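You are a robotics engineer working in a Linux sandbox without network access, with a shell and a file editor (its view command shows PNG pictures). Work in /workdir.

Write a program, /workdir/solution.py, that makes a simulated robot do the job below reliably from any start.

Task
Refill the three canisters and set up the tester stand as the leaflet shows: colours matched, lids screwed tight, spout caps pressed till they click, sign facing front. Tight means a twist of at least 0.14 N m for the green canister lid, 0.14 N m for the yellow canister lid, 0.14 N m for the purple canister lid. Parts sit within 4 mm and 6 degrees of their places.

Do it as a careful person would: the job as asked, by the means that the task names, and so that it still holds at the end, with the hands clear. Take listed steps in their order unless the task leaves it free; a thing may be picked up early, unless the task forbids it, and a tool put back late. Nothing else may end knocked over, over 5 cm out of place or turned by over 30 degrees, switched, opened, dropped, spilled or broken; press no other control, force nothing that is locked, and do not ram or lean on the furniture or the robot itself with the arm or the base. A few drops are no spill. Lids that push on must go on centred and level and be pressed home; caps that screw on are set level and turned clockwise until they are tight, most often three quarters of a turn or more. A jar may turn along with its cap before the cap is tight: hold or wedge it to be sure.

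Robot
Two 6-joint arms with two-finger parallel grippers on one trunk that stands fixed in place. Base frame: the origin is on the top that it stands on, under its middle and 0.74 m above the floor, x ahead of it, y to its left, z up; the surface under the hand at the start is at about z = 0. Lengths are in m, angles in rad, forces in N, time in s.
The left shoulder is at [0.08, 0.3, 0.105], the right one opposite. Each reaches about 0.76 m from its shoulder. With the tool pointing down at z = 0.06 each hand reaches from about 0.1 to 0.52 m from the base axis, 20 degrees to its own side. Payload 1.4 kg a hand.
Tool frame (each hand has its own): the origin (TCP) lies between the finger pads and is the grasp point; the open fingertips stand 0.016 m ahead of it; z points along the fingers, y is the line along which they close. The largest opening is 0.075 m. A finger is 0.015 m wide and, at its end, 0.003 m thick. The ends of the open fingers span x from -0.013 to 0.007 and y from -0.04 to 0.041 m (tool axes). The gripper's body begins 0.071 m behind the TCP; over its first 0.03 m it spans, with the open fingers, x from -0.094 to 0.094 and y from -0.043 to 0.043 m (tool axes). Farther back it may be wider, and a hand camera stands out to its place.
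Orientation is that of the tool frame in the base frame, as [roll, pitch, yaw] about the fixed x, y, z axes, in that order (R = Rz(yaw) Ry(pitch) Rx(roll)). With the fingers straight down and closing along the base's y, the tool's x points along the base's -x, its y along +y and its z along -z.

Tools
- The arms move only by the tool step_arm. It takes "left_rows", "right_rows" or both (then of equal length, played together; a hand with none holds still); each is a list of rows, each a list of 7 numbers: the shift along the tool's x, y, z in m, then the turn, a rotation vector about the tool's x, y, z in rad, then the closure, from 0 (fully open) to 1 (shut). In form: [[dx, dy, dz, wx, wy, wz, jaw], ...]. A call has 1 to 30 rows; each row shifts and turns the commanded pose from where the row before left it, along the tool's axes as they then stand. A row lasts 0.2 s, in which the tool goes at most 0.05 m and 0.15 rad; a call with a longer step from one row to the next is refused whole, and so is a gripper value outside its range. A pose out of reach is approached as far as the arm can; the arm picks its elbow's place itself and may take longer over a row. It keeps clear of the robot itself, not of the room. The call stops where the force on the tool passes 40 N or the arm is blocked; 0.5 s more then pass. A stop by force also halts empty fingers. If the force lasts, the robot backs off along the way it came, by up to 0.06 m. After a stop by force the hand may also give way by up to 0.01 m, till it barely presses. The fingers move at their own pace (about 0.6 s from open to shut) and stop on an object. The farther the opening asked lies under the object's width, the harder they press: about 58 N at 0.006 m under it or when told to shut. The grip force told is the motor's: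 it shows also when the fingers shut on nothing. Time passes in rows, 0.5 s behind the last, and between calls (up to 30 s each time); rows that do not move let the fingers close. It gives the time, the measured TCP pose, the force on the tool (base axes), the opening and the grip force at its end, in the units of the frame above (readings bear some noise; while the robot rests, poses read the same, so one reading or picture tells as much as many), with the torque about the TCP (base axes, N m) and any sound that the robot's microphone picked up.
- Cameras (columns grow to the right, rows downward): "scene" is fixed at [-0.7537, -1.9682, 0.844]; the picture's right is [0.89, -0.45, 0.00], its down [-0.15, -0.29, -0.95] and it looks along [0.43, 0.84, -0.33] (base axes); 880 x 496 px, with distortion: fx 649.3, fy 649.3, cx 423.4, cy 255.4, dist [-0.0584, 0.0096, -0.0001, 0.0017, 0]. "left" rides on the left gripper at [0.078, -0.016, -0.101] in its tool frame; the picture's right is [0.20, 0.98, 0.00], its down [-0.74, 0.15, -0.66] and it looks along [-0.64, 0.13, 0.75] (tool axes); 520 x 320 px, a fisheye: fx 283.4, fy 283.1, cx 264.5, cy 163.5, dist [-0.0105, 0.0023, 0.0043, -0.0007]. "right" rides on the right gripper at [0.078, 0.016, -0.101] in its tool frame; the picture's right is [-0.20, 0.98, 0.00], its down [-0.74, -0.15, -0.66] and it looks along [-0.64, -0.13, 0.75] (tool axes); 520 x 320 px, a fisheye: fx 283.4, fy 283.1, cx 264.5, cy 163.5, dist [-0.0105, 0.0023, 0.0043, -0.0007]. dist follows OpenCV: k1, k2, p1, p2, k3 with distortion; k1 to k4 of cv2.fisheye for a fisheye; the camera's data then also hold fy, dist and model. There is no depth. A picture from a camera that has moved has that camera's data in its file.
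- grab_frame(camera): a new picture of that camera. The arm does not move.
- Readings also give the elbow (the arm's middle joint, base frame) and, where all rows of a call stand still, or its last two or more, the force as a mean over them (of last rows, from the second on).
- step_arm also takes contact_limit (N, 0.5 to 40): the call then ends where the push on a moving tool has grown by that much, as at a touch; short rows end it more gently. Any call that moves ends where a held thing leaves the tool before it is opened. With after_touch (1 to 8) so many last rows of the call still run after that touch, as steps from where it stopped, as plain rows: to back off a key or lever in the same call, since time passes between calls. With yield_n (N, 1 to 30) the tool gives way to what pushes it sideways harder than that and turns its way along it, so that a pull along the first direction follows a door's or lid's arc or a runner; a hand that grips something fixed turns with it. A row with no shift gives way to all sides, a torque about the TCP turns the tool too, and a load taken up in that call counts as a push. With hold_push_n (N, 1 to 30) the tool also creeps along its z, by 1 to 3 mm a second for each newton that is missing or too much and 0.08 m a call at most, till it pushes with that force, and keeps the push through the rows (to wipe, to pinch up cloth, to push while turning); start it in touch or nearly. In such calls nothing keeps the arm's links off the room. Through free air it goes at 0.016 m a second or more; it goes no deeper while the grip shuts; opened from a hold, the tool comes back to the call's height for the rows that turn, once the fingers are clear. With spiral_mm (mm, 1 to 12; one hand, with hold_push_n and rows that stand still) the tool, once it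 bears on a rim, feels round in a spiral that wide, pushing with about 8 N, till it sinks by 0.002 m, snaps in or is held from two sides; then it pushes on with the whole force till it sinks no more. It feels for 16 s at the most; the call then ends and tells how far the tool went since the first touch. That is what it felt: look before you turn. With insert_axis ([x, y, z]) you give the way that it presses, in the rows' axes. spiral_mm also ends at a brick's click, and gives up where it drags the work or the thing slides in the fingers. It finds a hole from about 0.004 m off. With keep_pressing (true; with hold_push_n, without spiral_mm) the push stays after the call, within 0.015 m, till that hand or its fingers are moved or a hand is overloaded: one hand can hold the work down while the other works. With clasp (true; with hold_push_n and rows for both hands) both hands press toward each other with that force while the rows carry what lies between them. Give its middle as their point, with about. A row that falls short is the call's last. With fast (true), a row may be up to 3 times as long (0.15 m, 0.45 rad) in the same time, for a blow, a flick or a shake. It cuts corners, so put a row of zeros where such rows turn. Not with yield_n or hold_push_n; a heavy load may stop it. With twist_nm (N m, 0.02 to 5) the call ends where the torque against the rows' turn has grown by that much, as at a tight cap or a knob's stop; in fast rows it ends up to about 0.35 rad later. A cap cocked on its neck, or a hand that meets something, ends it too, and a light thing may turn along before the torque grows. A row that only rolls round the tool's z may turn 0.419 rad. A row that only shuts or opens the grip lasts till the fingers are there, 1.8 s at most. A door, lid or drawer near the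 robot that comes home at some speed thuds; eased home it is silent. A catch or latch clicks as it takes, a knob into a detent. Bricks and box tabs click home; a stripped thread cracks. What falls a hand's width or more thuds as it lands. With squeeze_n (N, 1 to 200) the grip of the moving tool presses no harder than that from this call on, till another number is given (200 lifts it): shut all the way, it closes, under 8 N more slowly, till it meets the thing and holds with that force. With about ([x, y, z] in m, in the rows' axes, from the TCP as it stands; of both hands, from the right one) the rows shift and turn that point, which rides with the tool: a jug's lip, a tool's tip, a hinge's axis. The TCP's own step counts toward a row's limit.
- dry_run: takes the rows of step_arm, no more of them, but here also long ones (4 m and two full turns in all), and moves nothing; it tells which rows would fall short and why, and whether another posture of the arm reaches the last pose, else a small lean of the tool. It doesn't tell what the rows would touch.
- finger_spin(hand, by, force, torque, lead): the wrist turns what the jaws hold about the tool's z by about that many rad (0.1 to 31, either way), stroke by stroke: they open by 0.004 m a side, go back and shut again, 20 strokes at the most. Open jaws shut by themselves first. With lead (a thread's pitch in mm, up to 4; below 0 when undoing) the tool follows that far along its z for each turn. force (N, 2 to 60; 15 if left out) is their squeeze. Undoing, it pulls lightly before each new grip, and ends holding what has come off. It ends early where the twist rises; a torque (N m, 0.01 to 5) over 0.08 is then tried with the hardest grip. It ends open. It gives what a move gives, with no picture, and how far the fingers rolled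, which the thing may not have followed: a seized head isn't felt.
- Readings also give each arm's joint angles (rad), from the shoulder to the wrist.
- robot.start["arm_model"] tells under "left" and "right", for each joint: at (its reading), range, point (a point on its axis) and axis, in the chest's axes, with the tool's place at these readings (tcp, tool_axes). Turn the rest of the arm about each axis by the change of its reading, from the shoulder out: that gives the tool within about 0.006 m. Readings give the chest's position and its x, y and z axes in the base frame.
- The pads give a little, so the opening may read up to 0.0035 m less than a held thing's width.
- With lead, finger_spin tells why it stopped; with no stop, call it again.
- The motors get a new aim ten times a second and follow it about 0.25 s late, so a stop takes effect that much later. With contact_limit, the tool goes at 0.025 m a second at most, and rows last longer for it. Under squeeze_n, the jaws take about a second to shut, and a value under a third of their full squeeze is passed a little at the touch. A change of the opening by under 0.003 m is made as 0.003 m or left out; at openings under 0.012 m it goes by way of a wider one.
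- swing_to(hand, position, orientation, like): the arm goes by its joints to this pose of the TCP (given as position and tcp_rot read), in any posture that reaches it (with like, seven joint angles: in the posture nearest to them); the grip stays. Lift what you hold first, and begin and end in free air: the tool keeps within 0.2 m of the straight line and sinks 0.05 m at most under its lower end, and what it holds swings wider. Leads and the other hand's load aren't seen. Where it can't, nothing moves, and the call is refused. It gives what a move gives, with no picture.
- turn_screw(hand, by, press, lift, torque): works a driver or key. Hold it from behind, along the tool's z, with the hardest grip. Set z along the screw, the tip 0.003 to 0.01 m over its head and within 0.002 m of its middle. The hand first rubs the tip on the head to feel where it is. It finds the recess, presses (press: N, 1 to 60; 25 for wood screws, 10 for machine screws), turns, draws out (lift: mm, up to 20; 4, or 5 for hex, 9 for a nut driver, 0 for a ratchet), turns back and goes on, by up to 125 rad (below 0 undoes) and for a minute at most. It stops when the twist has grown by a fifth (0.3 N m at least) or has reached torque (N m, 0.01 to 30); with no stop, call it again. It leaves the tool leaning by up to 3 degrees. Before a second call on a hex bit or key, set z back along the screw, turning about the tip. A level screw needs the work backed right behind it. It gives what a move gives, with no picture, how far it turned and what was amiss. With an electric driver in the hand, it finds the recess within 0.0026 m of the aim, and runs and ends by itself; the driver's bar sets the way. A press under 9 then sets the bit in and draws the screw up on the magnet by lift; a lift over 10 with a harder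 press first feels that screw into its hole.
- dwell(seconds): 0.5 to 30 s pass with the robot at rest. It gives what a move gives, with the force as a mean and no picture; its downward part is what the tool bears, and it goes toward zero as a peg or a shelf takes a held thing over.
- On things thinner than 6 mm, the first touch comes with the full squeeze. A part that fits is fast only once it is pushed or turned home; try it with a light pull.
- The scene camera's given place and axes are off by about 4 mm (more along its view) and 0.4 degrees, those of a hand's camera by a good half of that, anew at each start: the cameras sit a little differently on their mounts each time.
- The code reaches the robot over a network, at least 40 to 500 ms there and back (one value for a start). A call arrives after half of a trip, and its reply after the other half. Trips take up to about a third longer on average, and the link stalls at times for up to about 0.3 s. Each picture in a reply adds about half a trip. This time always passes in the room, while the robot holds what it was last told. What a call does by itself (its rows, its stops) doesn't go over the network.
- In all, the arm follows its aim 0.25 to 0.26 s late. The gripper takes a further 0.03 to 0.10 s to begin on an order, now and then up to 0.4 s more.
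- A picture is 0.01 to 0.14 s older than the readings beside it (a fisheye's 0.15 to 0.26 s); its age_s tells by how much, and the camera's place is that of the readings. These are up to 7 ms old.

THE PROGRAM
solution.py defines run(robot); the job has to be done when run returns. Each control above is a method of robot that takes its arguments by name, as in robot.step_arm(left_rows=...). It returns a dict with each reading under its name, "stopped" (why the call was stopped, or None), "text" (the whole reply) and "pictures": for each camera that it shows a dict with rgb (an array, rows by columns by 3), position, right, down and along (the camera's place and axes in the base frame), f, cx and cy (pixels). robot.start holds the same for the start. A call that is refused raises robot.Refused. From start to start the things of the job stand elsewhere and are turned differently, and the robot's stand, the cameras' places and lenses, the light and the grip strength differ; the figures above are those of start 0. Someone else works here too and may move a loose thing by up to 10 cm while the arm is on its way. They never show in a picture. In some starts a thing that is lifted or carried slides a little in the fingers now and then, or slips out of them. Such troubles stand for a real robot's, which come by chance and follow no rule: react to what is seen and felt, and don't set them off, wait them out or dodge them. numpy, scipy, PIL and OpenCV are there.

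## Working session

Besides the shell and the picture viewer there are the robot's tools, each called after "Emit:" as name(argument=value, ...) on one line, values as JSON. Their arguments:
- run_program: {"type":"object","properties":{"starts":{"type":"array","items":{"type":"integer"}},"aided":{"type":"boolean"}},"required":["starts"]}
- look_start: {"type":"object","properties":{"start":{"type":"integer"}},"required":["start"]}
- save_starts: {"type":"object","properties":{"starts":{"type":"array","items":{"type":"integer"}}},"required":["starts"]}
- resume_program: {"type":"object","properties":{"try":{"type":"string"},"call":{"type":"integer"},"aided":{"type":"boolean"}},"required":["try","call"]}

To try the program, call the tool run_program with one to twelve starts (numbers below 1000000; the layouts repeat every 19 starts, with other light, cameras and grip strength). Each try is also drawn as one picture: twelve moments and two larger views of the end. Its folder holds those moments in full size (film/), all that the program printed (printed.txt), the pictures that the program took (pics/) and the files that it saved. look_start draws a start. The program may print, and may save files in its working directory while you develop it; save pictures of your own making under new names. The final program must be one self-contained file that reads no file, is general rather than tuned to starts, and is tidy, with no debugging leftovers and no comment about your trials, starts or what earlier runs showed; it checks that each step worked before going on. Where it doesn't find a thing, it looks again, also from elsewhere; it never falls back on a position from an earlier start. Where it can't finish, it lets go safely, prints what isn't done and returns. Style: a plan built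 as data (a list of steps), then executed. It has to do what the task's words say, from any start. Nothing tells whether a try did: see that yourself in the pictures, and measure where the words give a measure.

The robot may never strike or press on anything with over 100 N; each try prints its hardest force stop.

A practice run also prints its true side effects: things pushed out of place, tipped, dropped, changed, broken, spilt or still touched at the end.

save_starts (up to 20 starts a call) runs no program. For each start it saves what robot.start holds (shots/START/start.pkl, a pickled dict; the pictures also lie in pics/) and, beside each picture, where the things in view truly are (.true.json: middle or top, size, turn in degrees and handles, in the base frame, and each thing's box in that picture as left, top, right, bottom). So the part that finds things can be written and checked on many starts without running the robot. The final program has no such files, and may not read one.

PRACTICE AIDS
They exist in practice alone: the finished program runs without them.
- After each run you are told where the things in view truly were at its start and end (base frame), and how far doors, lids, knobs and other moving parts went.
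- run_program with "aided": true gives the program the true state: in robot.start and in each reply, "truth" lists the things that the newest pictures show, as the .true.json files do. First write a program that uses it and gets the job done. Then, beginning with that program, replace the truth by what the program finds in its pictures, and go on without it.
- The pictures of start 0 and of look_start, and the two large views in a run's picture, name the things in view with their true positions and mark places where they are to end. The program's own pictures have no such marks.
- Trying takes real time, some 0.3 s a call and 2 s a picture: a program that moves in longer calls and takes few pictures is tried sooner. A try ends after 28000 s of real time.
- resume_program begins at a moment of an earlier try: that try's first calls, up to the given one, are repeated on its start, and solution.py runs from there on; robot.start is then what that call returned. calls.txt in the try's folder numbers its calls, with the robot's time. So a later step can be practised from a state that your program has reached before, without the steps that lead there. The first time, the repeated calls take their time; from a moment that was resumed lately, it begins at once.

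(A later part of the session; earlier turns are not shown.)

```bash
cd /workdir && sed -n 420,900p solution.py
```

```text
        lens = self.mount[:3, 3]
        balls = [[*(lens + [0.009, 0, -0.011]), 0.021], [0.04, lens[1] / 2, -0.12, 0.012], [0.01, 0, -0.123, 0.012]]
        balls += [[-0.044, 0, z, 0.032] for z in (-0.11, -0.145, -0.18)]
        return np.vstack([np.c_[points, np.zeros(len(points))], balls])

    def link_balls(self, joints):
        """Balls along the base and upper arm, and along the forearm and wrist."""
        _, pivots, axes = self.chain(joints + self.errors[OFFSETS])
        near = [[*self.pivots[0, :2], 0.04, 0.055]] + [[*p, 0.042] for p in np.linspace(pivots[1], pivots[2], 8)]
        far = [[*p, 0.04] for p in np.linspace(pivots[2], pivots[3], 7)]
        far.append([*(pivots[4] + 0.02 * axes[4] * self.axes[4, 0]), 0.042])
        return np.array(near), np.array(far)

    def body_balls(self):
        hand = self.hand_balls(self.gap)
        return np.vstack([np.c_[apply(self.tool, hand[:, :3]), hand[:, 3]], *self.link_balls(self.joints)])

    def strain(self, joints):
        """A cost for a posture that is twisted or close to a joint's end."""
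        slack = np.minimum(joints - self.limits[:, 0], self.limits[:, 1] - joints)
        twisted = 0.08 * joints[5] ** 2 + 0.8 * (joints[4] - SQUARE[4]) ** 2 + 10 * max(0, abs(joints[0]) - 1.3)
        return twisted + (np.clip(1 - slack / 0.25, 0, None) ** 2).sum()

    def play(self, aims, **options):
        """Send the aim through these uncalibrated poses. Only a contact that was asked for may stop it."""
        rows, start = [], self.aim
        for aim in aims:
            step = inverse(self.aim) @ aim
            count = int(max(length(step[:3, 3]) / 0.048, length(turn_vector(step[:3, :3])) / 0.145)) + 1
            for stop in [blend(self.aim, aim, (i + 1) / count) for i in range(count)]:
                step = inverse(self.aim) @ stop
                rows.append([*map(float, step[:3, 3]), *map(float, turn_vector(step[:3, :3])), float(self.jaw)])
                self.aim = stop
        for first in range(0, len(rows), 30):
            reply = self.link.call("step_arm", **{f"{self.side}_rows": rows[first:first + 30]}, **options)
            stopped = reply["stopped"] or "out of reach" in reply["text"] and "stopped at the end of its reach"
            if stopped and "as was asked" in stopped:
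                line, way = ((frame - start)[:3, 3] for frame in (self.aim, self.told))
                self.aim = blend(start, self.aim, np.clip(way @ line / (line @ line), 0, 1))
                return
            if stopped:
                self.aim = self.told
                raise Trouble(f"the {self.side} arm was {stopped}")

    def travel(self, path):
        """Follow joint waypoints through free air. There the tool comes to rest near its aim, which keeps that from drifting."""
        self.play([self.chain(joints)[0] for joints in path])
        self.aim = blend(self.aim, self.told, 0.25)

    def aim_for(self, tool, force=0.0):
        """Where to aim so that the soft joints keep the tool at a true pose while its pads press down so hard."""
        joints = self.solve(tool, -0.2)
        if joints is None:
            raise Trouble(f"the {self.side} arm cannot reach there")
        _, pivots, axes = self.chain(joints + self.errors[OFFSETS])
        return self.chain(joints - force * np.cross(axes, apply(tool, PAD) - pivots)[:, 2] / STIFFNESS)[0]

    def move(self, tools, **options):
        """Go through these true poses, keeping the aim's present lead over the tool."""
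        lead = inverse(self.told) @ self.aim
        self.play([self.aim_for(tool) @ lead for tool in tools], **options)

    def press(self, tools, force):
        """Go through these true poses with no lead but what presses down so hard."""
        self.play([self.aim_for(tool, force) for tool in tools])

    def steer(self, tool, within, slack=0.0):
        """Close in on a pose by the joints' readings. The tool may stay too low by the slack."""
        for _ in range(2):
            goal = shifted(tool, UP * np.clip((self.tool - tool)[2, 3], -slack, 0))
            miss = inverse(self.tool) @ goal
            if length(miss[:3, 3]) > within or length(turn_vector(miss[:3, :3])) > 12 * within:
                self.move([goal])

    def rise(self, height):
        """Go straight up. At the end of its reach the hand also leans outwards, or rises less."""
        tool = self.tool
        across = np.cross(tool[:3, 3] - self.pivots[0], UP)
        for share, lean in itertools.product((1, 0.7, 0.4), (0, 0.1, 0.2, 0.3)):
            goal = shifted(turned(tool, lean * across / length(across), tool[:3, 3]), UP * share * height)
            if self.solve(goal, 0.03) is not None:
                return self.move([goal])

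    def set_gap(self, gap, **options):
        self.jaw = float(np.clip(1 - gap / OPEN_GAP, 0, 1))
        self.play([self.aim], **options)

    def grips(self, part):
        width = part.shape.width
        return -min(0.005, 0.7 * width) < self.gap - width < 0.004 and self.read("grip_force") > 2


class Link:
    """The calls to the robot, with the newest readings and whether something was heard to snap in."""

    def __init__(self, robot):
        self.robot, self.reading = robot, dict(robot.start)
        self.snapped = False

    def call(self, name, **arguments):
        try:
            reply = getattr(self.robot, name)(**arguments)
        except self.robot.Refused as refusal:
            raise Trouble(f"{name} was refused: {refusal}") from None
        self.reading.update(reply)
        self.snapped |= any(sound in reply["text"] for sound in ("snap", "click"))
        return reply


# ---------------------------------------------------------------- pictures

Outline = namedtuple("Outline", "points pixels normals shades")
Fit = namedtuple("Fit", "twist information evidence share count")
# How many pixels away edges are sought in each round of a fit. None first shifts the outline as a whole.
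WIDE, NARROW = (None, 6, 4, 2.5, 2), (2.5, 2)


class Picture:
    """A hand camera's picture, with a map of each shade and of what the robot itself hides."""

    def __init__(self, data, arm, arms):
        self.data = data
        self.links = np.vstack([balls for each in arms for balls in each.link_balls(each.joints)])
        self.links[:, :3] = apply(inverse(arm.camera), self.links[:, :3])
        self.image = cv2.GaussianBlur(data["rgb"].astype(np.float32), (0, 0), 0.6)
        self.size = np.array(self.image.shape[1::-1])
        self.blocked = np.zeros(self.size[::-1], bool)
        logs = np.log(self.image + 12)
        tint = logs[..., 1] - (logs[..., 0] + logs[..., 2]) / 2
        bench = (tint > 0.08) & (tint < 0.25)
        if bench.mean() > 0.03:
            logs += np.log([122, 147, 133], dtype=np.float32) - np.median(logs[bench], axis=0)
        red, green, blue = logs.transpose(2, 0, 1)
        self.shades = {
            "green": np.minimum(green - red - 0.19, green - blue - 0.1) / 0.22,
            "yellow": (np.minimum(red, green) - blue - 3 * np.maximum(0, red - green - 0.3)) / 0.4,
            "purple": np.minimum(blue - green, 2.5 * (red - green + 0.12)) / 0.25,
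            "red": (red - green - 0.15 - 1.5 * np.maximum(0, np.abs(green - blue) - 0.15)) / 0.25,
            "light": 3 * (red - 4.6) - 8 * np.minimum(np.abs(green - red), 0.2), "dark": 3 * (4.9 - green), "any": np.ones_like(red)}
        self.bench = (np.abs(green - red - 0.186) < 0.07) & (np.abs(green - blue - 0.1) < 0.06) & (green > 4.3)
        if not arm.mount_checked and arm.gap > OPEN_GAP - 0.001:
            self.check_mount(arm)
        self.blocked = self.finger_mask(arm)

    def project(self, points):
        data = self.data
        radius = np.hypot(points[..., 0], points[..., 1]) + 1e-12
        angle = np.arctan2(radius, points[..., 2])
        scale = angle * np.polyval([*data["dist"][::-1], 1], angle ** 2) / radius
        return points[..., :2] * scale[..., None] * [data["f"], data["fy"]] + [data["cx"], data["cy"]]

    def rays(self, pixels):
        data = self.data
        flat = (pixels - np.array([data["cx"], data["cy"]])) / [data["f"], data["fy"]]
        bent = np.linalg.norm(flat, axis=1) + 1e-12
        angle = bent / np.polyval([*data["dist"][::-1], 1], bent ** 2)
        return np.c_[flat * (np.sin(angle) / bent)[:, None], np.cos(angle)]

    def check_mount(self, arm):
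        """Correct the camera's place on the hand by where it sees the open fingers."""
        fit = self.fit(Part("fingers"), inverse(arm.mount), np.diag(np.repeat([0.0025, 0.003], 3) ** 2), [])
        if fit and fit.share > 0.85:
            arm.mount, arm.mount_checked = inverse(twist_pose(fit.twist)) @ arm.mount, True

    def finger_mask(self, arm):
        mask = np.zeros(self.size[::-1], np.uint8)
        for side in (-1, 1):
            sections = self.project(apply(inverse(arm.mount), finger_points(arm.gap, side))).reshape(-1, 4, 2)
            for pair in zip(sections, sections[1:]):
                cv2.fillConvexPoly(mask, cv2.convexHull(np.vstack(pair).astype(np.int32)), 1)
        mask[int(0.84 * self.size[1]):] = 1
        return cv2.dilate(mask, cv2.getStructuringElement(cv2.MORPH_ELLIPSE, (9, 9))) > 0

    def shows(self, pixels):
        inside = ((pixels > 3) & (pixels < self.size - 4)).all(1)
        inside[inside] = ~self.blocked[pixels[inside, 1].astype(int), pixels[inside, 0].astype(int)]
        return inside

    def shade_at(self, shades, pixels):
        """Each row of pixels read in its own shade's map."""
        pixels = pixels.astype(np.float32)
        values = np.zeros(pixels.shape[:2], np.float32)
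        for shade in set(shades):
            rows = shades == shade
            values[rows] = cv2.remap(self.shades[shade], pixels[rows], None, cv2.INTER_LINEAR, borderMode=cv2.BORDER_REPLICATE)
        return values

    def outline(self, part, view, others):
        """The part's visible edges if it stood at the pose `view` in the camera frame."""
        eye = inverse(view)[:3, 3]
        pieces = [sample_edge(edge, eye) for edge in part.shape.edges]
        points, along, inward = (np.vstack(column) for column in zip(*pieces))
        shades = np.repeat([part.colour if e.shade == "own" else e.shade for e in part.shape.edges], [len(p[0]) for p in pieces])
        seen = apply(view, points)
        pixels = self.project(seen)
        along, inward = (self.project(apply(view, points + 1e-4 * way)) - pixels for way in (along, inward))
        normals = along[:, ::-1] * [1, -1] / (np.linalg.norm(along, axis=1)[:, None] + 1e-12)
        breadth = (normals * inward).sum(1) * np.linalg.norm(seen, axis=1) / (1e-4 * self.data["f"])
        keep = self.shows(pixels) & (np.abs(breadth) > 0.12)
        nearest = np.clip(seen @ self.links[:, :3].T / (seen ** 2).sum(1)[:, None], 0, 1)[..., None] * seen[:, None]
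        keep &= (np.linalg.norm(nearest - self.links[:, :3], axis=2) > self.links[:, 3]).all(1)
        for solid in part.shape.solids:
            keep[keep] = ~hides(solid, eye, points[keep], -0.0005)
        for other, other_view in others:
            into = inverse(other_view)
            for solid in other.shape.solids:
                keep[keep] = ~hides(solid, into[:3, 3], apply(into, seen[keep]), 0.002)
        return Outline(points[keep], pixels[keep], -np.sign(breadth[keep])[:, None] * normals[keep], shades[keep])

    def best_shift(self, outline, reach):
        """The shift in the picture that lays the outline best on its shades."""
        pixels, normals, shades = (column[::1 + len(outline.pixels) // 150] for column in outline[1:])
        steps = np.linspace(-reach, reach, 2 * min(int(reach / 1.5) + 1, 15) + 1)
        shifts = np.array(list(itertools.product(steps, steps)))
        inner, outer = (np.clip(self.shade_at(shades, (pixels + way * normals)[:, None] + shifts), 0.2, 1.2) for way in (-1.8, 2.2))
        weights = np.where(np.isin(shades, ("light", "dark")), 0.5, 1)
        return shifts[np.argmax(weights @ (inner - outer) * (1 - 0.1 * (shifts ** 2).sum(1) / reach ** 2))]

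    def find_edges(self, outline, reach):
        """How far along its normal each point's edge lies, and whether one was found."""
        offsets = np.arange(-reach - 2, reach + 2.01, 0.5)
        pixels = (outline.pixels[:, None] + offsets[:, None] * outline.normals[:, None]).astype(np.float32)
        profile = cv2.remap(self.image, pixels, None, cv2.INTER_CUBIC, borderMode=cv2.BORDER_REPLICATE)
        profile[outline.shades == "red"] @= np.array([[1, 0, 0], [-1, 0, 0], [0, 0, 0]], np.float32)
        slope = np.linalg.norm(profile[:, 5:-3] - profile[:, 3:-5], axis=2)
        shade = self.shade_at(outline.shades, pixels)
        inner, outer = shade[:, :-8], shade[:, 8:]
        fitting = np.where(np.isin(outline.shades, ("light", "dark"))[:, None], inner > outer + 0.15, inner > 0.7)
        peak = np.pad((slope[:, 1:-1] >= slope[:, :-2]) & (slope[:, 1:-1] > slope[:, 2:]), ((0, 0), (1, 1)))
        offsets = offsets[4:-4]
        merit = (fitting & peak & (slope > 5)) * np.minimum(slope, 25) * np.exp(-0.5 * (offsets / (0.6 * reach)) ** 2)
        rows, best = np.arange(len(merit)), np.clip(merit.argmax(1), 1, len(offsets) - 2)
        before, top, after = (slope[rows, best + i] for i in (-1, 0, 1))
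        fine = np.clip(0.5 * (before - after) / np.minimum(before - 2 * top + after, -1e-6), -0.5, 0.5)
        return offsets[best] + 0.5 * fine, merit[rows, best] > 0

    def pixel_rates(self, points, view):
        """How the points' pixels move with a twist of the part."""
        pixels = self.project(apply(view, points))
        moves = [np.eye(3)[i] for i in range(3)] + [np.cross(np.eye(3)[i], points) for i in range(3)]
        return np.stack([(self.project(apply(view, points + 1e-5 * move)) - pixels) / 1e-5 for move in moves], -1)

    def fit(self, part, view, spread, others, reaches=WIDE):
        """Fit the part's outline, starting from `view` with that covariance. None if out of sight."""
        prior, twist = np.linalg.inv(spread), np.zeros(6)
        grain = max(1.0, 0.2 / length(apply(view, UP * part.shape.colour_z)))
        for reach in reaches:
            now = view @ twist_pose(twist)
            outline = self.outline(part, now, others)
            if len(outline.points) < 16:
                return None
            rates = self.pixel_rates(outline.points, now)
            if reach is None:
                doubt = np.sqrt(np.einsum("nai,ij,naj->na", rates, spread, rates).max(1).mean())
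                misses = outline.normals @ self.best_shift(outline, np.clip(3 * doubt, 4, 45))
                found, scales, noise = np.ones(len(misses), bool), [100], 10.0
            else:
                misses, found = self.find_edges(outline, np.round(reach * grain))
                scales, noise = grain * np.maximum(reach * 0.6 ** np.arange(5), 0.5), grain
            rates = np.einsum("na,nai->ni", outline.normals, rates)
            misses = misses + rates @ twist
            for scale in scales:
                weights = found / (1 + ((misses - rates @ twist) / scale) ** 2) / noise ** 2
                information, evidence = (rates.T * weights) @ rates, rates.T @ (weights * misses)
                twist = np.linalg.solve(information + prior, evidence)
        agree = found & (np.abs(misses - rates @ twist) < 0.8 * grain)
        return Fit(twist, information, evidence, agree.mean(), int(agree.sum()))

    def patches(self, colour):
        """The pixels of each sizeable patch of a colour."""
        mask = ((self.shades[colour] > 0.9) & ~self.blocked).astype(np.uint8)
        count, labels, stats, _ = cv2.connectedComponentsWithStats(cv2.morphologyEx(mask, cv2.MORPH_CLOSE, np.ones((3, 3))))
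        return [np.argwhere(labels == i)[:, ::-1] for i in range(1, count) if stats[i, cv2.CC_STAT_AREA] > 90]

    def covers(self, part, view, pixels):
        """The share of the pixels that the part would cover."""
        into = inverse(view)
        far = apply(into, self.rays(pixels[::1 + len(pixels) // 150]))
        return np.any([hides(solid, into[:3, 3], far, 0.002) for solid in part.shape.solids], axis=0).mean()


# ---------------------------------------------------------------- what is known of the bench

ON_BENCH = (0.03, 0.03, 0.0003, 0.001, 0.001, 0.2)
ON_SIDE = (0.03, 0.03, 0.002, 0.04, 0.04, 0.2)
ASKEW = (0.03, 0.03, 0.006, 0.15, 0.15, 0.2)
OFF_SEAT = (0.004, 0.004, 0.003, 0.1, 0.1, 0.02)
SET_DOWN = (0.002, 0.002, 0.002, 0.02, 0.02, 0.02)
IN_SLOT = (0.0004, 0.0005, 0.001, 0.005, 0.06, 0.003)
IN_HAND = (0.0015, 0.0005, 0.001, 0.01, 0.04, 0.015)
CELL = 0.01
GRID = np.stack(np.meshgrid(np.arange(0, 0.72, CELL), np.arange(-1, 1.1, CELL), [0.0], indexing="ij"), -1)[:, :, 0]
LEAFLET_X, LEAFLET_SLOPE = 0.47, 0.33
FIT_NOISE = np.diag(np.repeat([0.00025, 0.003], 3) ** 2)
# How many points of its outline must fit before a part counts as found. A sliver of one part may look like another.
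LEAST_POINTS = {"stand": 250, "canister": 48, "roll": 48, "lid": 32, "cap": 32, "sign": 32}


class World:
    """The parts' poses and the arms' errors, with one covariance over them all."""

    def __init__(self, arms):
        self.arms = arms
        self.stand, self.sign, self.block = Part("stand"), Part("sign", "red"), Part("block")
        self.parts = [self.stand] + [Part(k, c) for k in ("lid", "canister", "roll", "cap") for c in COLOURS] + [self.sign]
        self.sign.seat = Seat(self.stand, pose([SLOT_X, 0, PLATE_Z]), 0.06, RAIL_Z - PLATE_Z, 0)
        for colour in COLOURS:
            canister, roll, lid, cap = (self.part(kind, colour) for kind in ("canister", "roll", "lid", "cap"))
            canister.seat = Seat(self.stand, pose([0, RING_Y[colour], PLATE_Z]), 0.039, RING_Z - PLATE_Z, 0)
            roll.seat = Seat(canister, pose(UP * 0.004), 0.111, 0.096, 0.036)
            lid.seat = Seat(canister, pose(UP * 0.0915), 0.0235, 0.0085, 0)
            cap.seat = Seat(lid, pose(UP * 0.017), 0.021, 0.006, 0.001)
        size = 0
        for owner, count in [(arm, len(ERROR_SPREAD)) for arm in arms] + [(part, 6) for part in self.parts]:
            owner.states, size = slice(size, size + count), size + count
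        self.covariance = np.diag(np.r_[ERROR_SPREAD, ERROR_SPREAD, np.zeros(6 * len(self.parts))] ** 2)
        self.votes = np.zeros(GRID.shape[:2])

    def part(self, kind, colour=None):
        return next(p for p in self.parts if p.kind == kind and colour in (None, p.colour))

    def known(self):
        return [part for part in self.parts + [self.block] if part.place is not None]

    def put(self, part, place, spread, holder=None, support=None):
        """Take the part to be at this place, whatever was thought before."""
        part.place, part.holder, part.support = place, holder, support
        self.covariance[part.states, :] = self.covariance[:, part.states] = 0
        self.doubt(part, spread)

    def doubt(self, part, spread):
        """Add doubt about a part's pose, along the base's axes or, while it is held, along the tool's at the pads."""
        into = adjoint(inverse(part.place) @ pose(PAD if part.holder else part.position))
        self.covariance[part.states, part.states] += into * np.square(spread) @ into.T

    def forget(self, part):
        part.lost_at, part.missed = part.position, True
        part.place = part.holder = part.support = None

    def account_for_motion(self, arm):
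        """The play in a joint is drawn anew as the joint moves."""
        kept = np.exp(-np.abs(arm.joints - arm.seen_at) / 0.03 - 0.05)
        index = np.arange(arm.states.start, arm.states.stop)[PLAY]
        arm.errors[PLAY] *= kept
        arm.seen_at = arm.joints
        self.covariance[index, :] *= kept[:, None]
        self.covariance[:, index] *= kept
        self.covariance[index, index] += PLAY_SPREAD ** 2 * (1 - kept ** 2)
        self.covariance[arm.states, arm.states] += np.diag((0.01 * ERROR_SPREAD) ** 2)

    def sensitivity(self, arm, part):
        """How the states change the part's pose as that arm's camera sees it."""
        matrix = np.zeros((6, len(self.covariance)))
        if not part.holder:
            matrix[:, arm.states] = -adjoint(inverse(part.pose)) @ arm.error_twists()
        matrix[:, part.states] = np.eye(6)
        return matrix

    def in_the_way(self, arm, part, view):
        """The other parts that may hide this one, each with its pose in the camera frame."""
        if part is self.sign and not part.handled:
            self.block.place = shifted(part.pose, -UP * BLOCK_SLOT_Z)
        into, result = inverse(arm.camera), []
        sight = apply(view, UP * part.shape.height / 2)
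        for other in self.known():
            other_view = into @ other.pose
            middle = apply(other_view, UP * other.shape.height / 2)
            aside = length(middle - sight * np.clip(middle @ sight / (sight @ sight), 0, 1))
            if other is not part and aside < sum(0.16 if p.kind == "stand" else 0.08 for p in (part, other)):
                result.append((other, other_view))
        return result

    def try_fit(self, arm, picture, part):
        view = inverse(arm.camera) @ part.pose
        if length(view[:3, 3]) > 0.62:
            return None
        matrix = self.sensitivity(arm, part)
        spread = matrix @ self.covariance @ matrix.T + FIT_NOISE
        others = self.in_the_way(arm, part, view)
        fits = [picture.fit(part, view, 2 * spread, others, reaches) for reaches in [WIDE] + [NARROW] * bool(part.holder)]
        rated = [(fit, fit.twist @ np.linalg.solve(spread, fit.twist)) for fit in fits if fit]
        fit, surprise = max(rated, key=lambda pair: pair[0].share - 0.01 * pair[1], default=(None, 0))
        return fit if surprise < 40 else None

    def update(self, arm, part, fit):
        matrix = self.sensitivity(arm, part)
        cross = self.covariance @ matrix.T
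        gain = cross @ np.linalg.inv(np.eye(6) + fit.information @ (matrix @ cross + FIT_NOISE))
        change = gain @ fit.evidence
        self.covariance -= gain @ fit.information @ cross.T
        self.covariance = (self.covariance + self.covariance.T) / 2
        for each in self.arms:
            each.errors += change[each.states]
        for each in self.parts:
            if each.place is not None:
                each.place = each.place @ twist_pose(change[each.states])

    def observe(self, arm, picture):
        """Learn from a picture. Returns the parts that it shows where they were expected, or newly."""
        self.account_for_motion(arm)
        self.map_bench(arm, picture)
        seen = []
        for part in self.parts:
            if part.place is not None and part.holder in (None, arm) and not part.hidden:
                fit = self.try_fit(arm, picture, part)
                if fit and fit.share > 0.5 and fit.count >= 16:
                    self.update(arm, part, fit)
                    seen.append(part)
        seen += self.find_seated(arm, picture)
        seen += self.discover(arm, picture, seen)
        if self.sign in seen and not self.sign.holder and not self.sign.support:
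            self.block.place = shifted(self.sign.pose, -UP * BLOCK_SLOT_Z)
            self.read_sign(arm, picture)
        return seen

    def map_bench(self, arm, picture):
        """Vote on which cells of the grid are bare bench."""
        camera = arm.camera
        cells = np.linalg.norm(GRID - camera[:3, 3], axis=2) < 1.7 * camera[2, 3]
        pixels = picture.project(apply(inverse(camera), GRID[cells]))
        shown = picture.shows(pixels)
        cells[cells] = shown
        self.votes[cells] += picture.bench[tuple(pixels[shown, ::-1].T.astype(int))] - 0.4

    def guesses(self, arm, picture, part, colour, patch):
        """Where the part might stand if this patch of colour belongs to it."""
        camera = arm.camera
        rays = picture.rays(patch) @ camera[:3, :3].T
        if rays[:, 2].max() > -0.25:
            return []
        spots = camera[:3, 3] + rays * ((part.shape.colour_z - camera[2, 3]) / rays[:, 2:])
        middle = spots.mean(0) * [1, 1, 0]
        if not 0.02 < middle[0] < 0.66 or np.ptp(spots, axis=0).max() > (0.22 if part.kind != "cap" else 0.07):
            return []
        if part.place is None and middle[0] < LEAFLET_X:
            part.lost_at = middle
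        if part.kind == "stand":
            return [pose(middle, turn(UP * yaw)) @ pose([0, -RING_Y[colour], 0]) for yaw in (0, -0.2, 0.2)]
        if part.kind == "sign":
            (x, y), sides, angle = cv2.minAreaRect(spots[:, :2].astype(np.float32))
            yaw = (np.radians(angle) + np.pi / 2 * (sides[0] > sides[1]) + np.pi / 2) % np.pi - np.pi / 2
            return [pose([x, y, BLOCK_SLOT_Z], turn(UP * yaw))] if max(sides) > 0.125 else []
        if part.kind in ("lid", "cap"):
            return [pose(middle)]
        towards = (camera[:3, 3] - middle) * [1, 1, 0]
        middle = middle - 0.3 * part.shape.width * towards / length(towards)
        return [pose(middle)] + [part.lying(middle, heading) for heading in HEADINGS[::2] if part.lost]

    def discover(self, arm, picture, seen):
        """Explain patches of colour by loose parts that were not found where expected."""
        found = []
        for colour in COLOURS + ("red",):
            for patch in picture.patches(colour):
                into = inverse(arm.camera)
                shown = [p for p in self.known() if p in seen + found or p.holder or p.support or p is self.stand]
                if any(picture.covers(p, into @ p.pose, patch) > 0.5 for p in shown if p.colour in (colour, None)):
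                    continue
                options = [p for p in self.parts if p not in shown and (p.colour == colour or p is self.stand and colour in COLOURS)]
                trials = [self.try_guess(arm, picture, part, guess, spread, patch)
                          for part in options for guess in self.guesses(arm, picture, part, colour, patch)
                          for spread in [ON_SIDE if lean_of(guess) > 1 else ON_BENCH] + [ASKEW] * part.lost]
                trials = [trial for trial in trials if trial]
                if trials:
                    _, part, guess, spread, fit = max(trials, key=lambda trial: trial[0])
                    self.put(part, guess, spread)
                    self.update(arm, part, fit)
                    self.evict(part, options)
                    found.append(part)
        return found

    def evict(self, part, rivals):
        """Forget those of the rivals that were thought to stand where this part does."""
        for rival in rivals:
            if rival is not part and rival.place is not None and length(rival.position - part.position) < 0.025:
                self.forget(rival)

    def find_seated(self, arm, picture):
        """Lost parts that the picture shows at their seats, or caught on the rim of them."""
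        found = []
        for part in self.parts:
            if part.lost and part.handled and part.kind in ("canister", "lid", "sign"):
```

```bash
cd /workdir && sed -n 900,1250p solution.py
```

```text
            if part.lost and part.handled and part.kind in ("canister", "lid", "sign"):
                places = [part.seat.pose() @ pose([x, y, z]) for x, y in itertools.product((0, -0.01, 0.01), repeat=2)
                          for z in (0, part.seat.mouth)]
                if self.refit(arm, picture, part, places, OFF_SEAT, 0.75):
                    part.support = part.seat.support if part.seat.has_taken(part) else None
                    found.append(part)
        return found

    def try_place(self, arm, picture, part, place, spread):
        """How the part would fit the picture if it were at that place."""
        kept = part.place, self.covariance.copy()
        self.put(part, place, spread, part.holder, part.support)
        fit = self.try_fit(arm, picture, part)
        part.place, self.covariance = kept
        return fit

    def try_guess(self, arm, picture, part, guess, spread, patch):
        """The merit and the fit of a guess, if it explains the patch. A part is rather thought level than askew."""
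        fit = self.try_place(arm, picture, part, guess, spread)
        if fit and fit.share > 0.5:
            shift, swing = fit.twist.reshape(2, 3) @ guess[:3, :3].T
            guess = shifted(turned(guess, swing * UP, guess[:3, 3]), shift * [1, 1, 0])
            fit = self.try_place(arm, picture, part, guess, spread)
        share = fit.share - 0.1 * (spread is ASKEW) if fit else 0
        if share > (0.7 if part.place is None else 0.78) and fit.count >= LEAST_POINTS[part.kind]:
            cover = picture.covers(part, inverse(arm.camera) @ guess @ twist_pose(fit.twist), patch)
            if cover > 0.9:
                return share * cover, part, guess, spread, fit
        return None

    def refit(self, arm, picture, part, places, spread, share):
        """Take the part to be at whichever of these places fits the picture best. Returns whether any does."""
        trials = [(self.try_place(arm, picture, part, place, spread), place) for place in places]
        trials = [(fit, place) for fit, place in trials if fit and fit.share > share and fit.count >= 24]
        if trials:
            fit, place = max(trials, key=lambda trial: trial[0].share)
            self.put(part, place, spread, part.holder, part.support)
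            self.update(arm, part, fit)
        return bool(trials)

    def refit_load(self, arm, picture):
        """Find the held part again after it has slid or swung between the pads."""
        slides = itertools.product((0, -0.004, 0.004), (0, 0.004, 0.008, 0.012, -0.004), (0, -0.1, 0.1, -0.2, 0.2))
        places = [shifted(turned(arm.load.place, [0, swing, 0], PAD), [x, 0, z]) for x, z, swing in slides]
        return self.refit(arm, picture, arm.load, places, IN_HAND, 0.6)

    def is_capped(self, arm, picture, lid):
        """Whether the lid's own colour covers the dark hole of its spout."""
        hole = [[x, y, lid.shape.height] for x, y in itertools.product(np.linspace(-0.005, 0.005, 5), repeat=2)]
        pixels = picture.project(apply(inverse(arm.camera) @ lid.pose, hole))
        return (picture.shade_at(np.array([lid.colour]), pixels[None]) > 0.7).mean() > 0.9

    def read_sign(self, arm, picture):
        """Only the back of the sign is plain red: turn its frame round if what is taken for its front looks so."""
        view = inverse(arm.camera) @ self.sign.pose
        eye = inverse(view)[:3, 3]
        pixels = picture.project(apply(view, list(itertools.product([0], np.linspace(-0.06, 0.06, 13), (0.02, 0.027, 0.034)))))
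        if eye[0] < -0.3 * length(eye) and picture.shows(pixels).all():
            if (picture.shade_at(np.array(["red"]), pixels[None]) > 0.8).mean() > 0.8:
                self.put(self.sign, self.sign.pose @ pose(axes=turn(UP * np.pi)), (0.002, 0.002, 0.0003, 0.01, 0.01, 0.02))


# ---------------------------------------------------------------- where the arms can go

# How a part is held: the pads' height over its base, the gaps to come and to leave with, the
# squeeze, and what it costs to lean the hand.
Grip = namedtuple("Grip", "height coming leaving squeeze lean_cost")
GRIPS = {"canister": Grip(0.075, 0.075, 0.067, 18, 1.5), "roll": Grip(0.075, 0.072, 0.058, 14, 1.5),
         "lid": Grip(0.0095, 0.075, 0.075, 20, 4), "cap": Grip(0.0105, 0.055, 0.047, 14, 4),
         "sign": Grip(0.043, 0.04, 0.017, 40, 20)}
LEANS = np.radians([0, 10, -10, 20, -20, 30, -30, 38])
TUCKED = np.array([0, -0.45, 1.35, 1.1, np.pi / 2, 0])
POLE = Tube(0, 0, 0.05, 0, 0.8)
NO_WAY, EASY, REGRIP_COST = 1000.0, 6.0, 2.0


class Reach(namedtuple("Reach", "cost arm tool hover gap")):
    """A way to take or leave a part: the tool's pose there, how far above that it hovers first, and the gap."""

    @property
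    def posture(self):
        return self.arm.solve(shifted(self.tool, UP * self.hover), -0.1)


def bench_seat(place):
    return Seat(None, place, 0.03, 0.018, 0)


def hover_over(part):
    """How far above its grip the hand passes over a part."""
    return part.shape.height + 0.035 - GRIPS[part.kind].height


def grips_on(part, place, lean, lower=0.0):
    """Tool poses with this lean that hold the part when it is at this place, so much nearer its base than usual."""
    point = apply(place, UP * (GRIPS[part.kind].height - lower))
    headings = HEADINGS
    if part.kind == "sign" or lean_of(place) > 1:
        x, y, _ = place[:3, 1 if part.kind == "sign" else 2]
        headings = np.arctan2(y, x) + np.array([0, np.pi])
    return [pose(point, tool_axes(heading, lean)) @ pose(-PAD) for heading in headings]


def presses_on(part, lean):
    """Tool poses with this lean that set the lowest edge of the shut fingertips on the middle of the part's top."""
    top, edge = apply(part.pose, UP * part.shape.height), np.array([0.007 * np.sign(lean), 0, FINGER[0][0]])
    return [pose(top, tool_axes(heading, lean)) @ pose(-edge) for heading in HEADINGS]


class Planner:
    """Chooses grips and routes that keep clear of all that is known."""

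    def __init__(self, world):
        self.world = world
        self.tried = []

    def room(self, balls):
        """The distances from the bench, the left wall, the leaflet's side of the bench and the pole."""
        bare = self.world.votes > 0
        ys = GRID[0, :, 1]
        wall = max(ys[bare.sum(0) > 15].max(initial=0) - 0.03, 0.42)
        depth = bare[GRID[:, 0, 0] >= LEAFLET_X].sum(0)
        front = LEAFLET_X + CELL * np.maximum(minimum_filter1d(depth, 5) - 1.5, 0)
        x, y, z, radius = balls.T
        ahead = np.minimum(np.interp(y, ys, front) + LEAFLET_SLOPE * z, 0.73) - x
        ahead = np.where(x < 0.7, np.maximum(ahead, z - 0.28), ahead)
        return [(distance - radius).min() for distance in (z, wall - y, ahead, distance_to(POLE, balls[:, :3]))]

    def clearances(self, arm, postures, gap, load=None, ignore=()):
        """How near the arm comes to each thing in these postures. `load` is a part and its place in the hand."""
        hand = arm.hand_balls(gap)
        if load:
            points = apply(load[1], np.vstack([surface_points(solid) for solid in load[0].shape.solids]))
            hand = np.vstack([hand, np.c_[points, np.zeros(len(points))]])
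        balls, own = [], []
        for joints in postures:
            near, far = arm.link_balls(joints)
            moved = np.c_[apply(arm.true_tool(joints), hand[:, :3]), hand[:, 3]]
            own.append(gap_between(moved, near))
            balls += [moved, far, near[2:]]
        balls = np.vstack(balls)
        result = self.room(balls) + [min(own)]
        for part in self.world.known():
            if part not in ignore and not part.holder:
                local = apply(inverse(part.pose), balls[:, :3])
                result += [(distance_to(solid, local) - balls[:, 3]).min() for solid in part.shape.solids]
        for other in self.world.arms:
            if other is not arm and other not in ignore:
                result.append(gap_between(balls, other.body_balls()) - 0.015)
        return np.array(result)

    def route(self, arm, goal):
        """Joint waypoints to the goal by way of raised postures, short and with room to spare."""
        start, load = arm.joints, arm.load and (arm.load, arm.load.place)
        at_ends = self.clearances(arm, [start, goal], arm.gap, load)
        ways = [(joint_path([start, *corners, goal]), corners) for corners in itertools.product(raised(arm, start), raised(arm, goal))]
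        best_cost, best = NO_WAY, None
        for path, corners in sorted(ways, key=lambda way: len(way[0])):
            cost = 0.02 * len(path)
            if cost < best_cost:
                cost += crowding(self.clearances(arm, joint_path(corners), arm.gap, load), 0.03)
            if cost < best_cost:
                room = self.clearances(arm, path, arm.gap, load)
                room = room[room < at_ends - 0.003 - 0.1 * np.abs(at_ends)]
                cost += 3 * crowding(room, 0.025)
                if cost < best_cost and room.min(initial=1) > 0.005:
                    best_cost, best = cost, path[1:]
        if best is None:
            raise NoRoute(f"no clear route for the {arm.side} arm")
        return best

    def best_reach(self, arm, tools, hover, gap, load=None, ignore=(), strict=True):
        """The tool pose, of these, that is easiest on the joints, has most room and is unlike those tried before."""
        options, ignore = [], [*ignore, *self.world.arms]
        for tool in tools:
            postures = [arm.solve(shifted(tool, UP * share * hover), 0.07 * strict) for share in (0, 1)]
            if postures[0] is not None and postures[1] is not None:
                repeats = sum(length((tool - old)[:3] * [1, 1, 1, 20]) < 0.7 for old in self.tried)
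                options.append((max(arm.strain(joints) for joints in postures) + repeats, postures, tool))
        best = Reach(NO_WAY, arm, None, hover, gap)
        for strain, (low, high), tool in sorted(options, key=lambda option: option[0]):
            if strain >= best.cost:
                break
            room = np.minimum(self.clearances(arm, [low, (low + high) / 2], gap, ignore=ignore),
                              self.clearances(arm, [high], gap, load, ignore))
            cost = strain + 3 * crowding(room[1:], 0.02)
            if room.min() > (0 if strict else -0.004) and cost < best.cost:
                best = best._replace(cost=cost, tool=tool)
        return best

    def to_leave(self, arm, part, held, seat, strict=True):
        """How to bring a part that is held so to its seat."""
        yaws = [0] if part.kind == "sign" else HEADINGS
        tools = [seat.release() @ pose(axes=turn(UP * yaw)) @ inverse(held) for yaw in yaws]
        ignore = [part, seat.support] if part.kind == "cap" else [part]
        return self.best_reach(arm, tools, seat.entry - seat.released, GRIPS[part.kind].leaving, (part, held), ignore, strict)

    def to_touch(self, part, tools_for, hover, gap):
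        """Either arm's way to one of the poses that `tools_for` gives, with the least lean that will do."""
        for lean in LEANS:
            reaches = [self.best_reach(arm, tools_for(lean), hover, gap, ignore=[part]) for arm in self.world.arms]
            best = min(reaches, key=lambda reach: reach.cost)
            if best.tool is not None:
                return best
        raise Trouble(f"no room to get at the {part.name}")

    def transfer(self, part, place, seat, lower=0.0):
        """The cheapest way for one arm to take the part at that place, counting the way to leave it."""
        grip, best = GRIPS[part.kind], Reach(NO_WAY, None, None, 0, 0)
        gap = grip.leaving if lean_of(place) > 1 else grip.coming
        for lean, arm in itertools.product(LEANS, self.world.arms):
            tools = grips_on(part, place, lean, lower)
            for alike in [tools] if len(tools) > 2 else [[tool] for tool in tools]:
                cost = abs(lean) * grip.lean_cost
                if cost < best.cost:
                    take = self.best_reach(arm, alike, hover_over(part), gap, ignore=[part])
                    if cost + take.cost < best.cost:
                        cost += take.cost + self.to_leave(arm, part, inverse(take.tool) @ place, seat).cost
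                        best = min(best, take._replace(cost=cost), key=lambda reach: reach.cost)
        return best

    def free_spots(self, part):
        """Seats on bare bench between the arms, the roomiest first."""
        room = cv2.distanceTransform(binary_closing(self.world.votes > 0).astype(np.uint8), cv2.DIST_L2, 5) * CELL
        for other in self.world.known():
            if other is not part:
                local = apply(inverse(other.pose), GRID + UP * 0.01)
                room = np.min([room] + [distance_to(solid, local) for solid in other.shape.solids], axis=0)
        merit = np.minimum(room, 0.1) - np.linalg.norm((GRID - [0.28, 0, 0]) * [0.4, 0.25, 0], axis=2) - (room < 0.045)
        spots = []
        while len(spots) < 60 and merit.max() > -0.5:
            spot = GRID[np.unravel_index(merit.argmax(), merit.shape)]
            merit[np.linalg.norm(GRID - spot, axis=2) < 0.045] = -1
            spots.append(bench_seat(pose(spot)))
        return spots

    def legs(self, part):
        """Ways to move the part on, each as cost, grip and goal: to its seat, or upright if it has fallen,
        and then to free spots where a hand can take a better grip."""
        spots = self.free_spots(part)
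        goals, stops = [part.seat], [(spot, 0) for spot in spots if part.kind != "sign"]
        if part.fallen:
            goals = spots
            stops = [(bench_seat(part.lying(spot.place[:3, 3], heading)), lower)
                     for spot, heading, lower in itertools.product(spots[:8], HEADINGS[::3], (0.03, 0, 0.055))]
        for goal in goals:
            reach = self.transfer(part, part.pose, goal)
            yield reach.cost, reach, goal
        for stop, lower in stops:
            reach = self.transfer(part, part.pose, stop, lower)
            if reach.cost < NO_WAY:
                onward = min(self.transfer(part, stop.pose(), goal).cost for goal in goals[::8])
                yield max(reach.cost, onward) + REGRIP_COST, reach, stop

    def first_leg(self, part):
        """How to take the part, and where to: the first way that is easy, or else the cheapest."""
        best = (NO_WAY,)
        for leg in self.legs(part):
            best = min(best, leg, key=lambda each: each[0])
            if best[0] < EASY:
                break
        if best[0] >= NO_WAY:
            raise Trouble(f"no way to bring the {part.name} to its place")
        return best[1:]

    def stroke(self, lid):
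        """The arm and the tool poses that turn the lid farthest clockwise in one grip, and at which of them to come down."""
        options = []
        ignore = [part for part in self.world.parts if part.colour == lid.colour and part.kind != "cap"] + self.world.arms
        for lean, arm in itertools.product(LEANS[[0, 1, 3]], self.world.arms):
            run, entries = [], []
            for tool in 2 * grips_on(lid, pose(lid.position), lean)[::-1]:
                joints = arm.solve(tool, 0.06)
                if joints is None or self.clearances(arm, [joints], OPEN_GAP, ignore=ignore).min() < 0.004:
                    run, entries = [], []
                    continue
                if arm.solve(shifted(tool, UP * hover_over(lid)), 0.04) is not None:
                    entries = entries + [len(run)]
                run = run + [tool]
                if entries and len(run) > 6:
                    options.append((len(run) - 15 * lean, arm, run, entries[0]))
        if not options:
            raise Trouble(f"no room to turn the {lid.name}")
        return max(options, key=lambda option: option[0])[1:]


def crowding(clearances, wanted):
    return (np.clip(1 - clearances / wanted, 0, None) ** 2).sum()


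def gap_between(first, second):
    return (cdist(first[:, :3], second[:, :3]) - first[:, 3:] - second[:, 3]).min()


def raised(arm, joints):
    """This posture, and others with the hand straight above it or the arm tucked up."""
    above = [arm.solve(shifted(arm.true_tool(joints), UP * rise)) for rise in (0.04, 0.08, 0.13)]
    tucked = [joints + share * (TUCKED - joints) * [0, 1, 1, 1, 1, 0] for share in (0, 0.2, 0.45, 1)]
    return tucked + [posture for posture in above if posture is not None]


def joint_path(corners):
    path = [corners[0]]
    for corner in corners[1:]:
        count = int(np.ceil(length((corner - path[-1]) * [1.3, 1.3, 1.2, 0.8, 0.7, 0.7]) / 0.1))
        path += list(np.linspace(path[-1], corner, count + 1)[1:])
    return path


# ---------------------------------------------------------------- the skills

# Postures to look from, but for the first joint: to the robot's middle, straight ahead, outwards and round the arm's foot.
INWARD, AHEAD = [-0.3, 1.45, 1.4, 1.2, 1.9], [-0.1, 1.55, 1.45, 1.57, 0]
OUTWARD, NEAR = [-0.3, 1.45, 1.4, 1.95, -1.9], [-0.6, 1.7, 1.45, 1.95, 1.3]
SURVEY = [np.r_[heading, rest] for rest, headings in ((INWARD, (0.55, 0, -0.8)), (NEAR, (-1.0, 0.2)), (AHEAD, (0.6, 0, -0.6)),
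                                                      (OUTWARD, (-0.4, 0.8))) for heading in headings]
SEARCH = [np.r_[heading, rest] for rest in (AHEAD, INWARD, OUTWARD, NEAR) for heading in np.arange(-1.2, 1.3, 0.4)]
CLEAR_SIGHT = np.array([0, -0.3, 0.95])
TRIES, ATTEMPTS = 4, 7
HARDEST_GRIP = 58
STROKE_PRESSES = (10, 35, 35, 35, 35, 35, 35)
TIGHT_TWIST, SCREWED_DOWN = 0.22, 0.004
CAP_PRESSES = (4, 14, 22, 28, 33)
# The way of the sign's leading corner: across the slot, along it, over its floor, and how far the sign is tipped and rolled.
OVER_RAIL = (0.0028, -0.006, 0.014, 0.2, 0.12)
DRAG = [(0.0028, -0.006, 0.006, 0.2, 0.12), (-0.013, -0.05, -0.003, 0.2, 0.12), (0, -0.035, 0.002, 0.2, 0)]
RUN_HOME = [DRAG[-1], (0, 0.018, 0.002, 0.2, 0), (0, 0.012, 0, 0.09, 0)]
LOWER = [RUN_HOME[-1], (0, 0.002, 0, 0, 0)]
LIGHT, FIRM = 2.5, 7
SKEW, UPRIGHT = 0.06, 0.045


class Job:
    def __init__(self, robot):
        self.link = Link(robot)
        self.arms = [Arm(self.link, side) for side in ("left", "right")]
        self.world = World(self.arms)
        self.planner = Planner(self.world)
        self.upset = False

    def photograph(self, arm):
        return Picture(self.link.call("grab_frame", camera=arm.side)["pictures"][arm.side], arm, self.arms)

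    def look(self, arm):
        return self.world.observe(arm, self.photograph(arm))

    def park(self, arm):
        goal = TUCKED + [-0.1, 0, 0, 0, 0, 0]
        if length(arm.joints - goal) > 0.2:
            arm.travel(self.planner.route(arm, goal))
```

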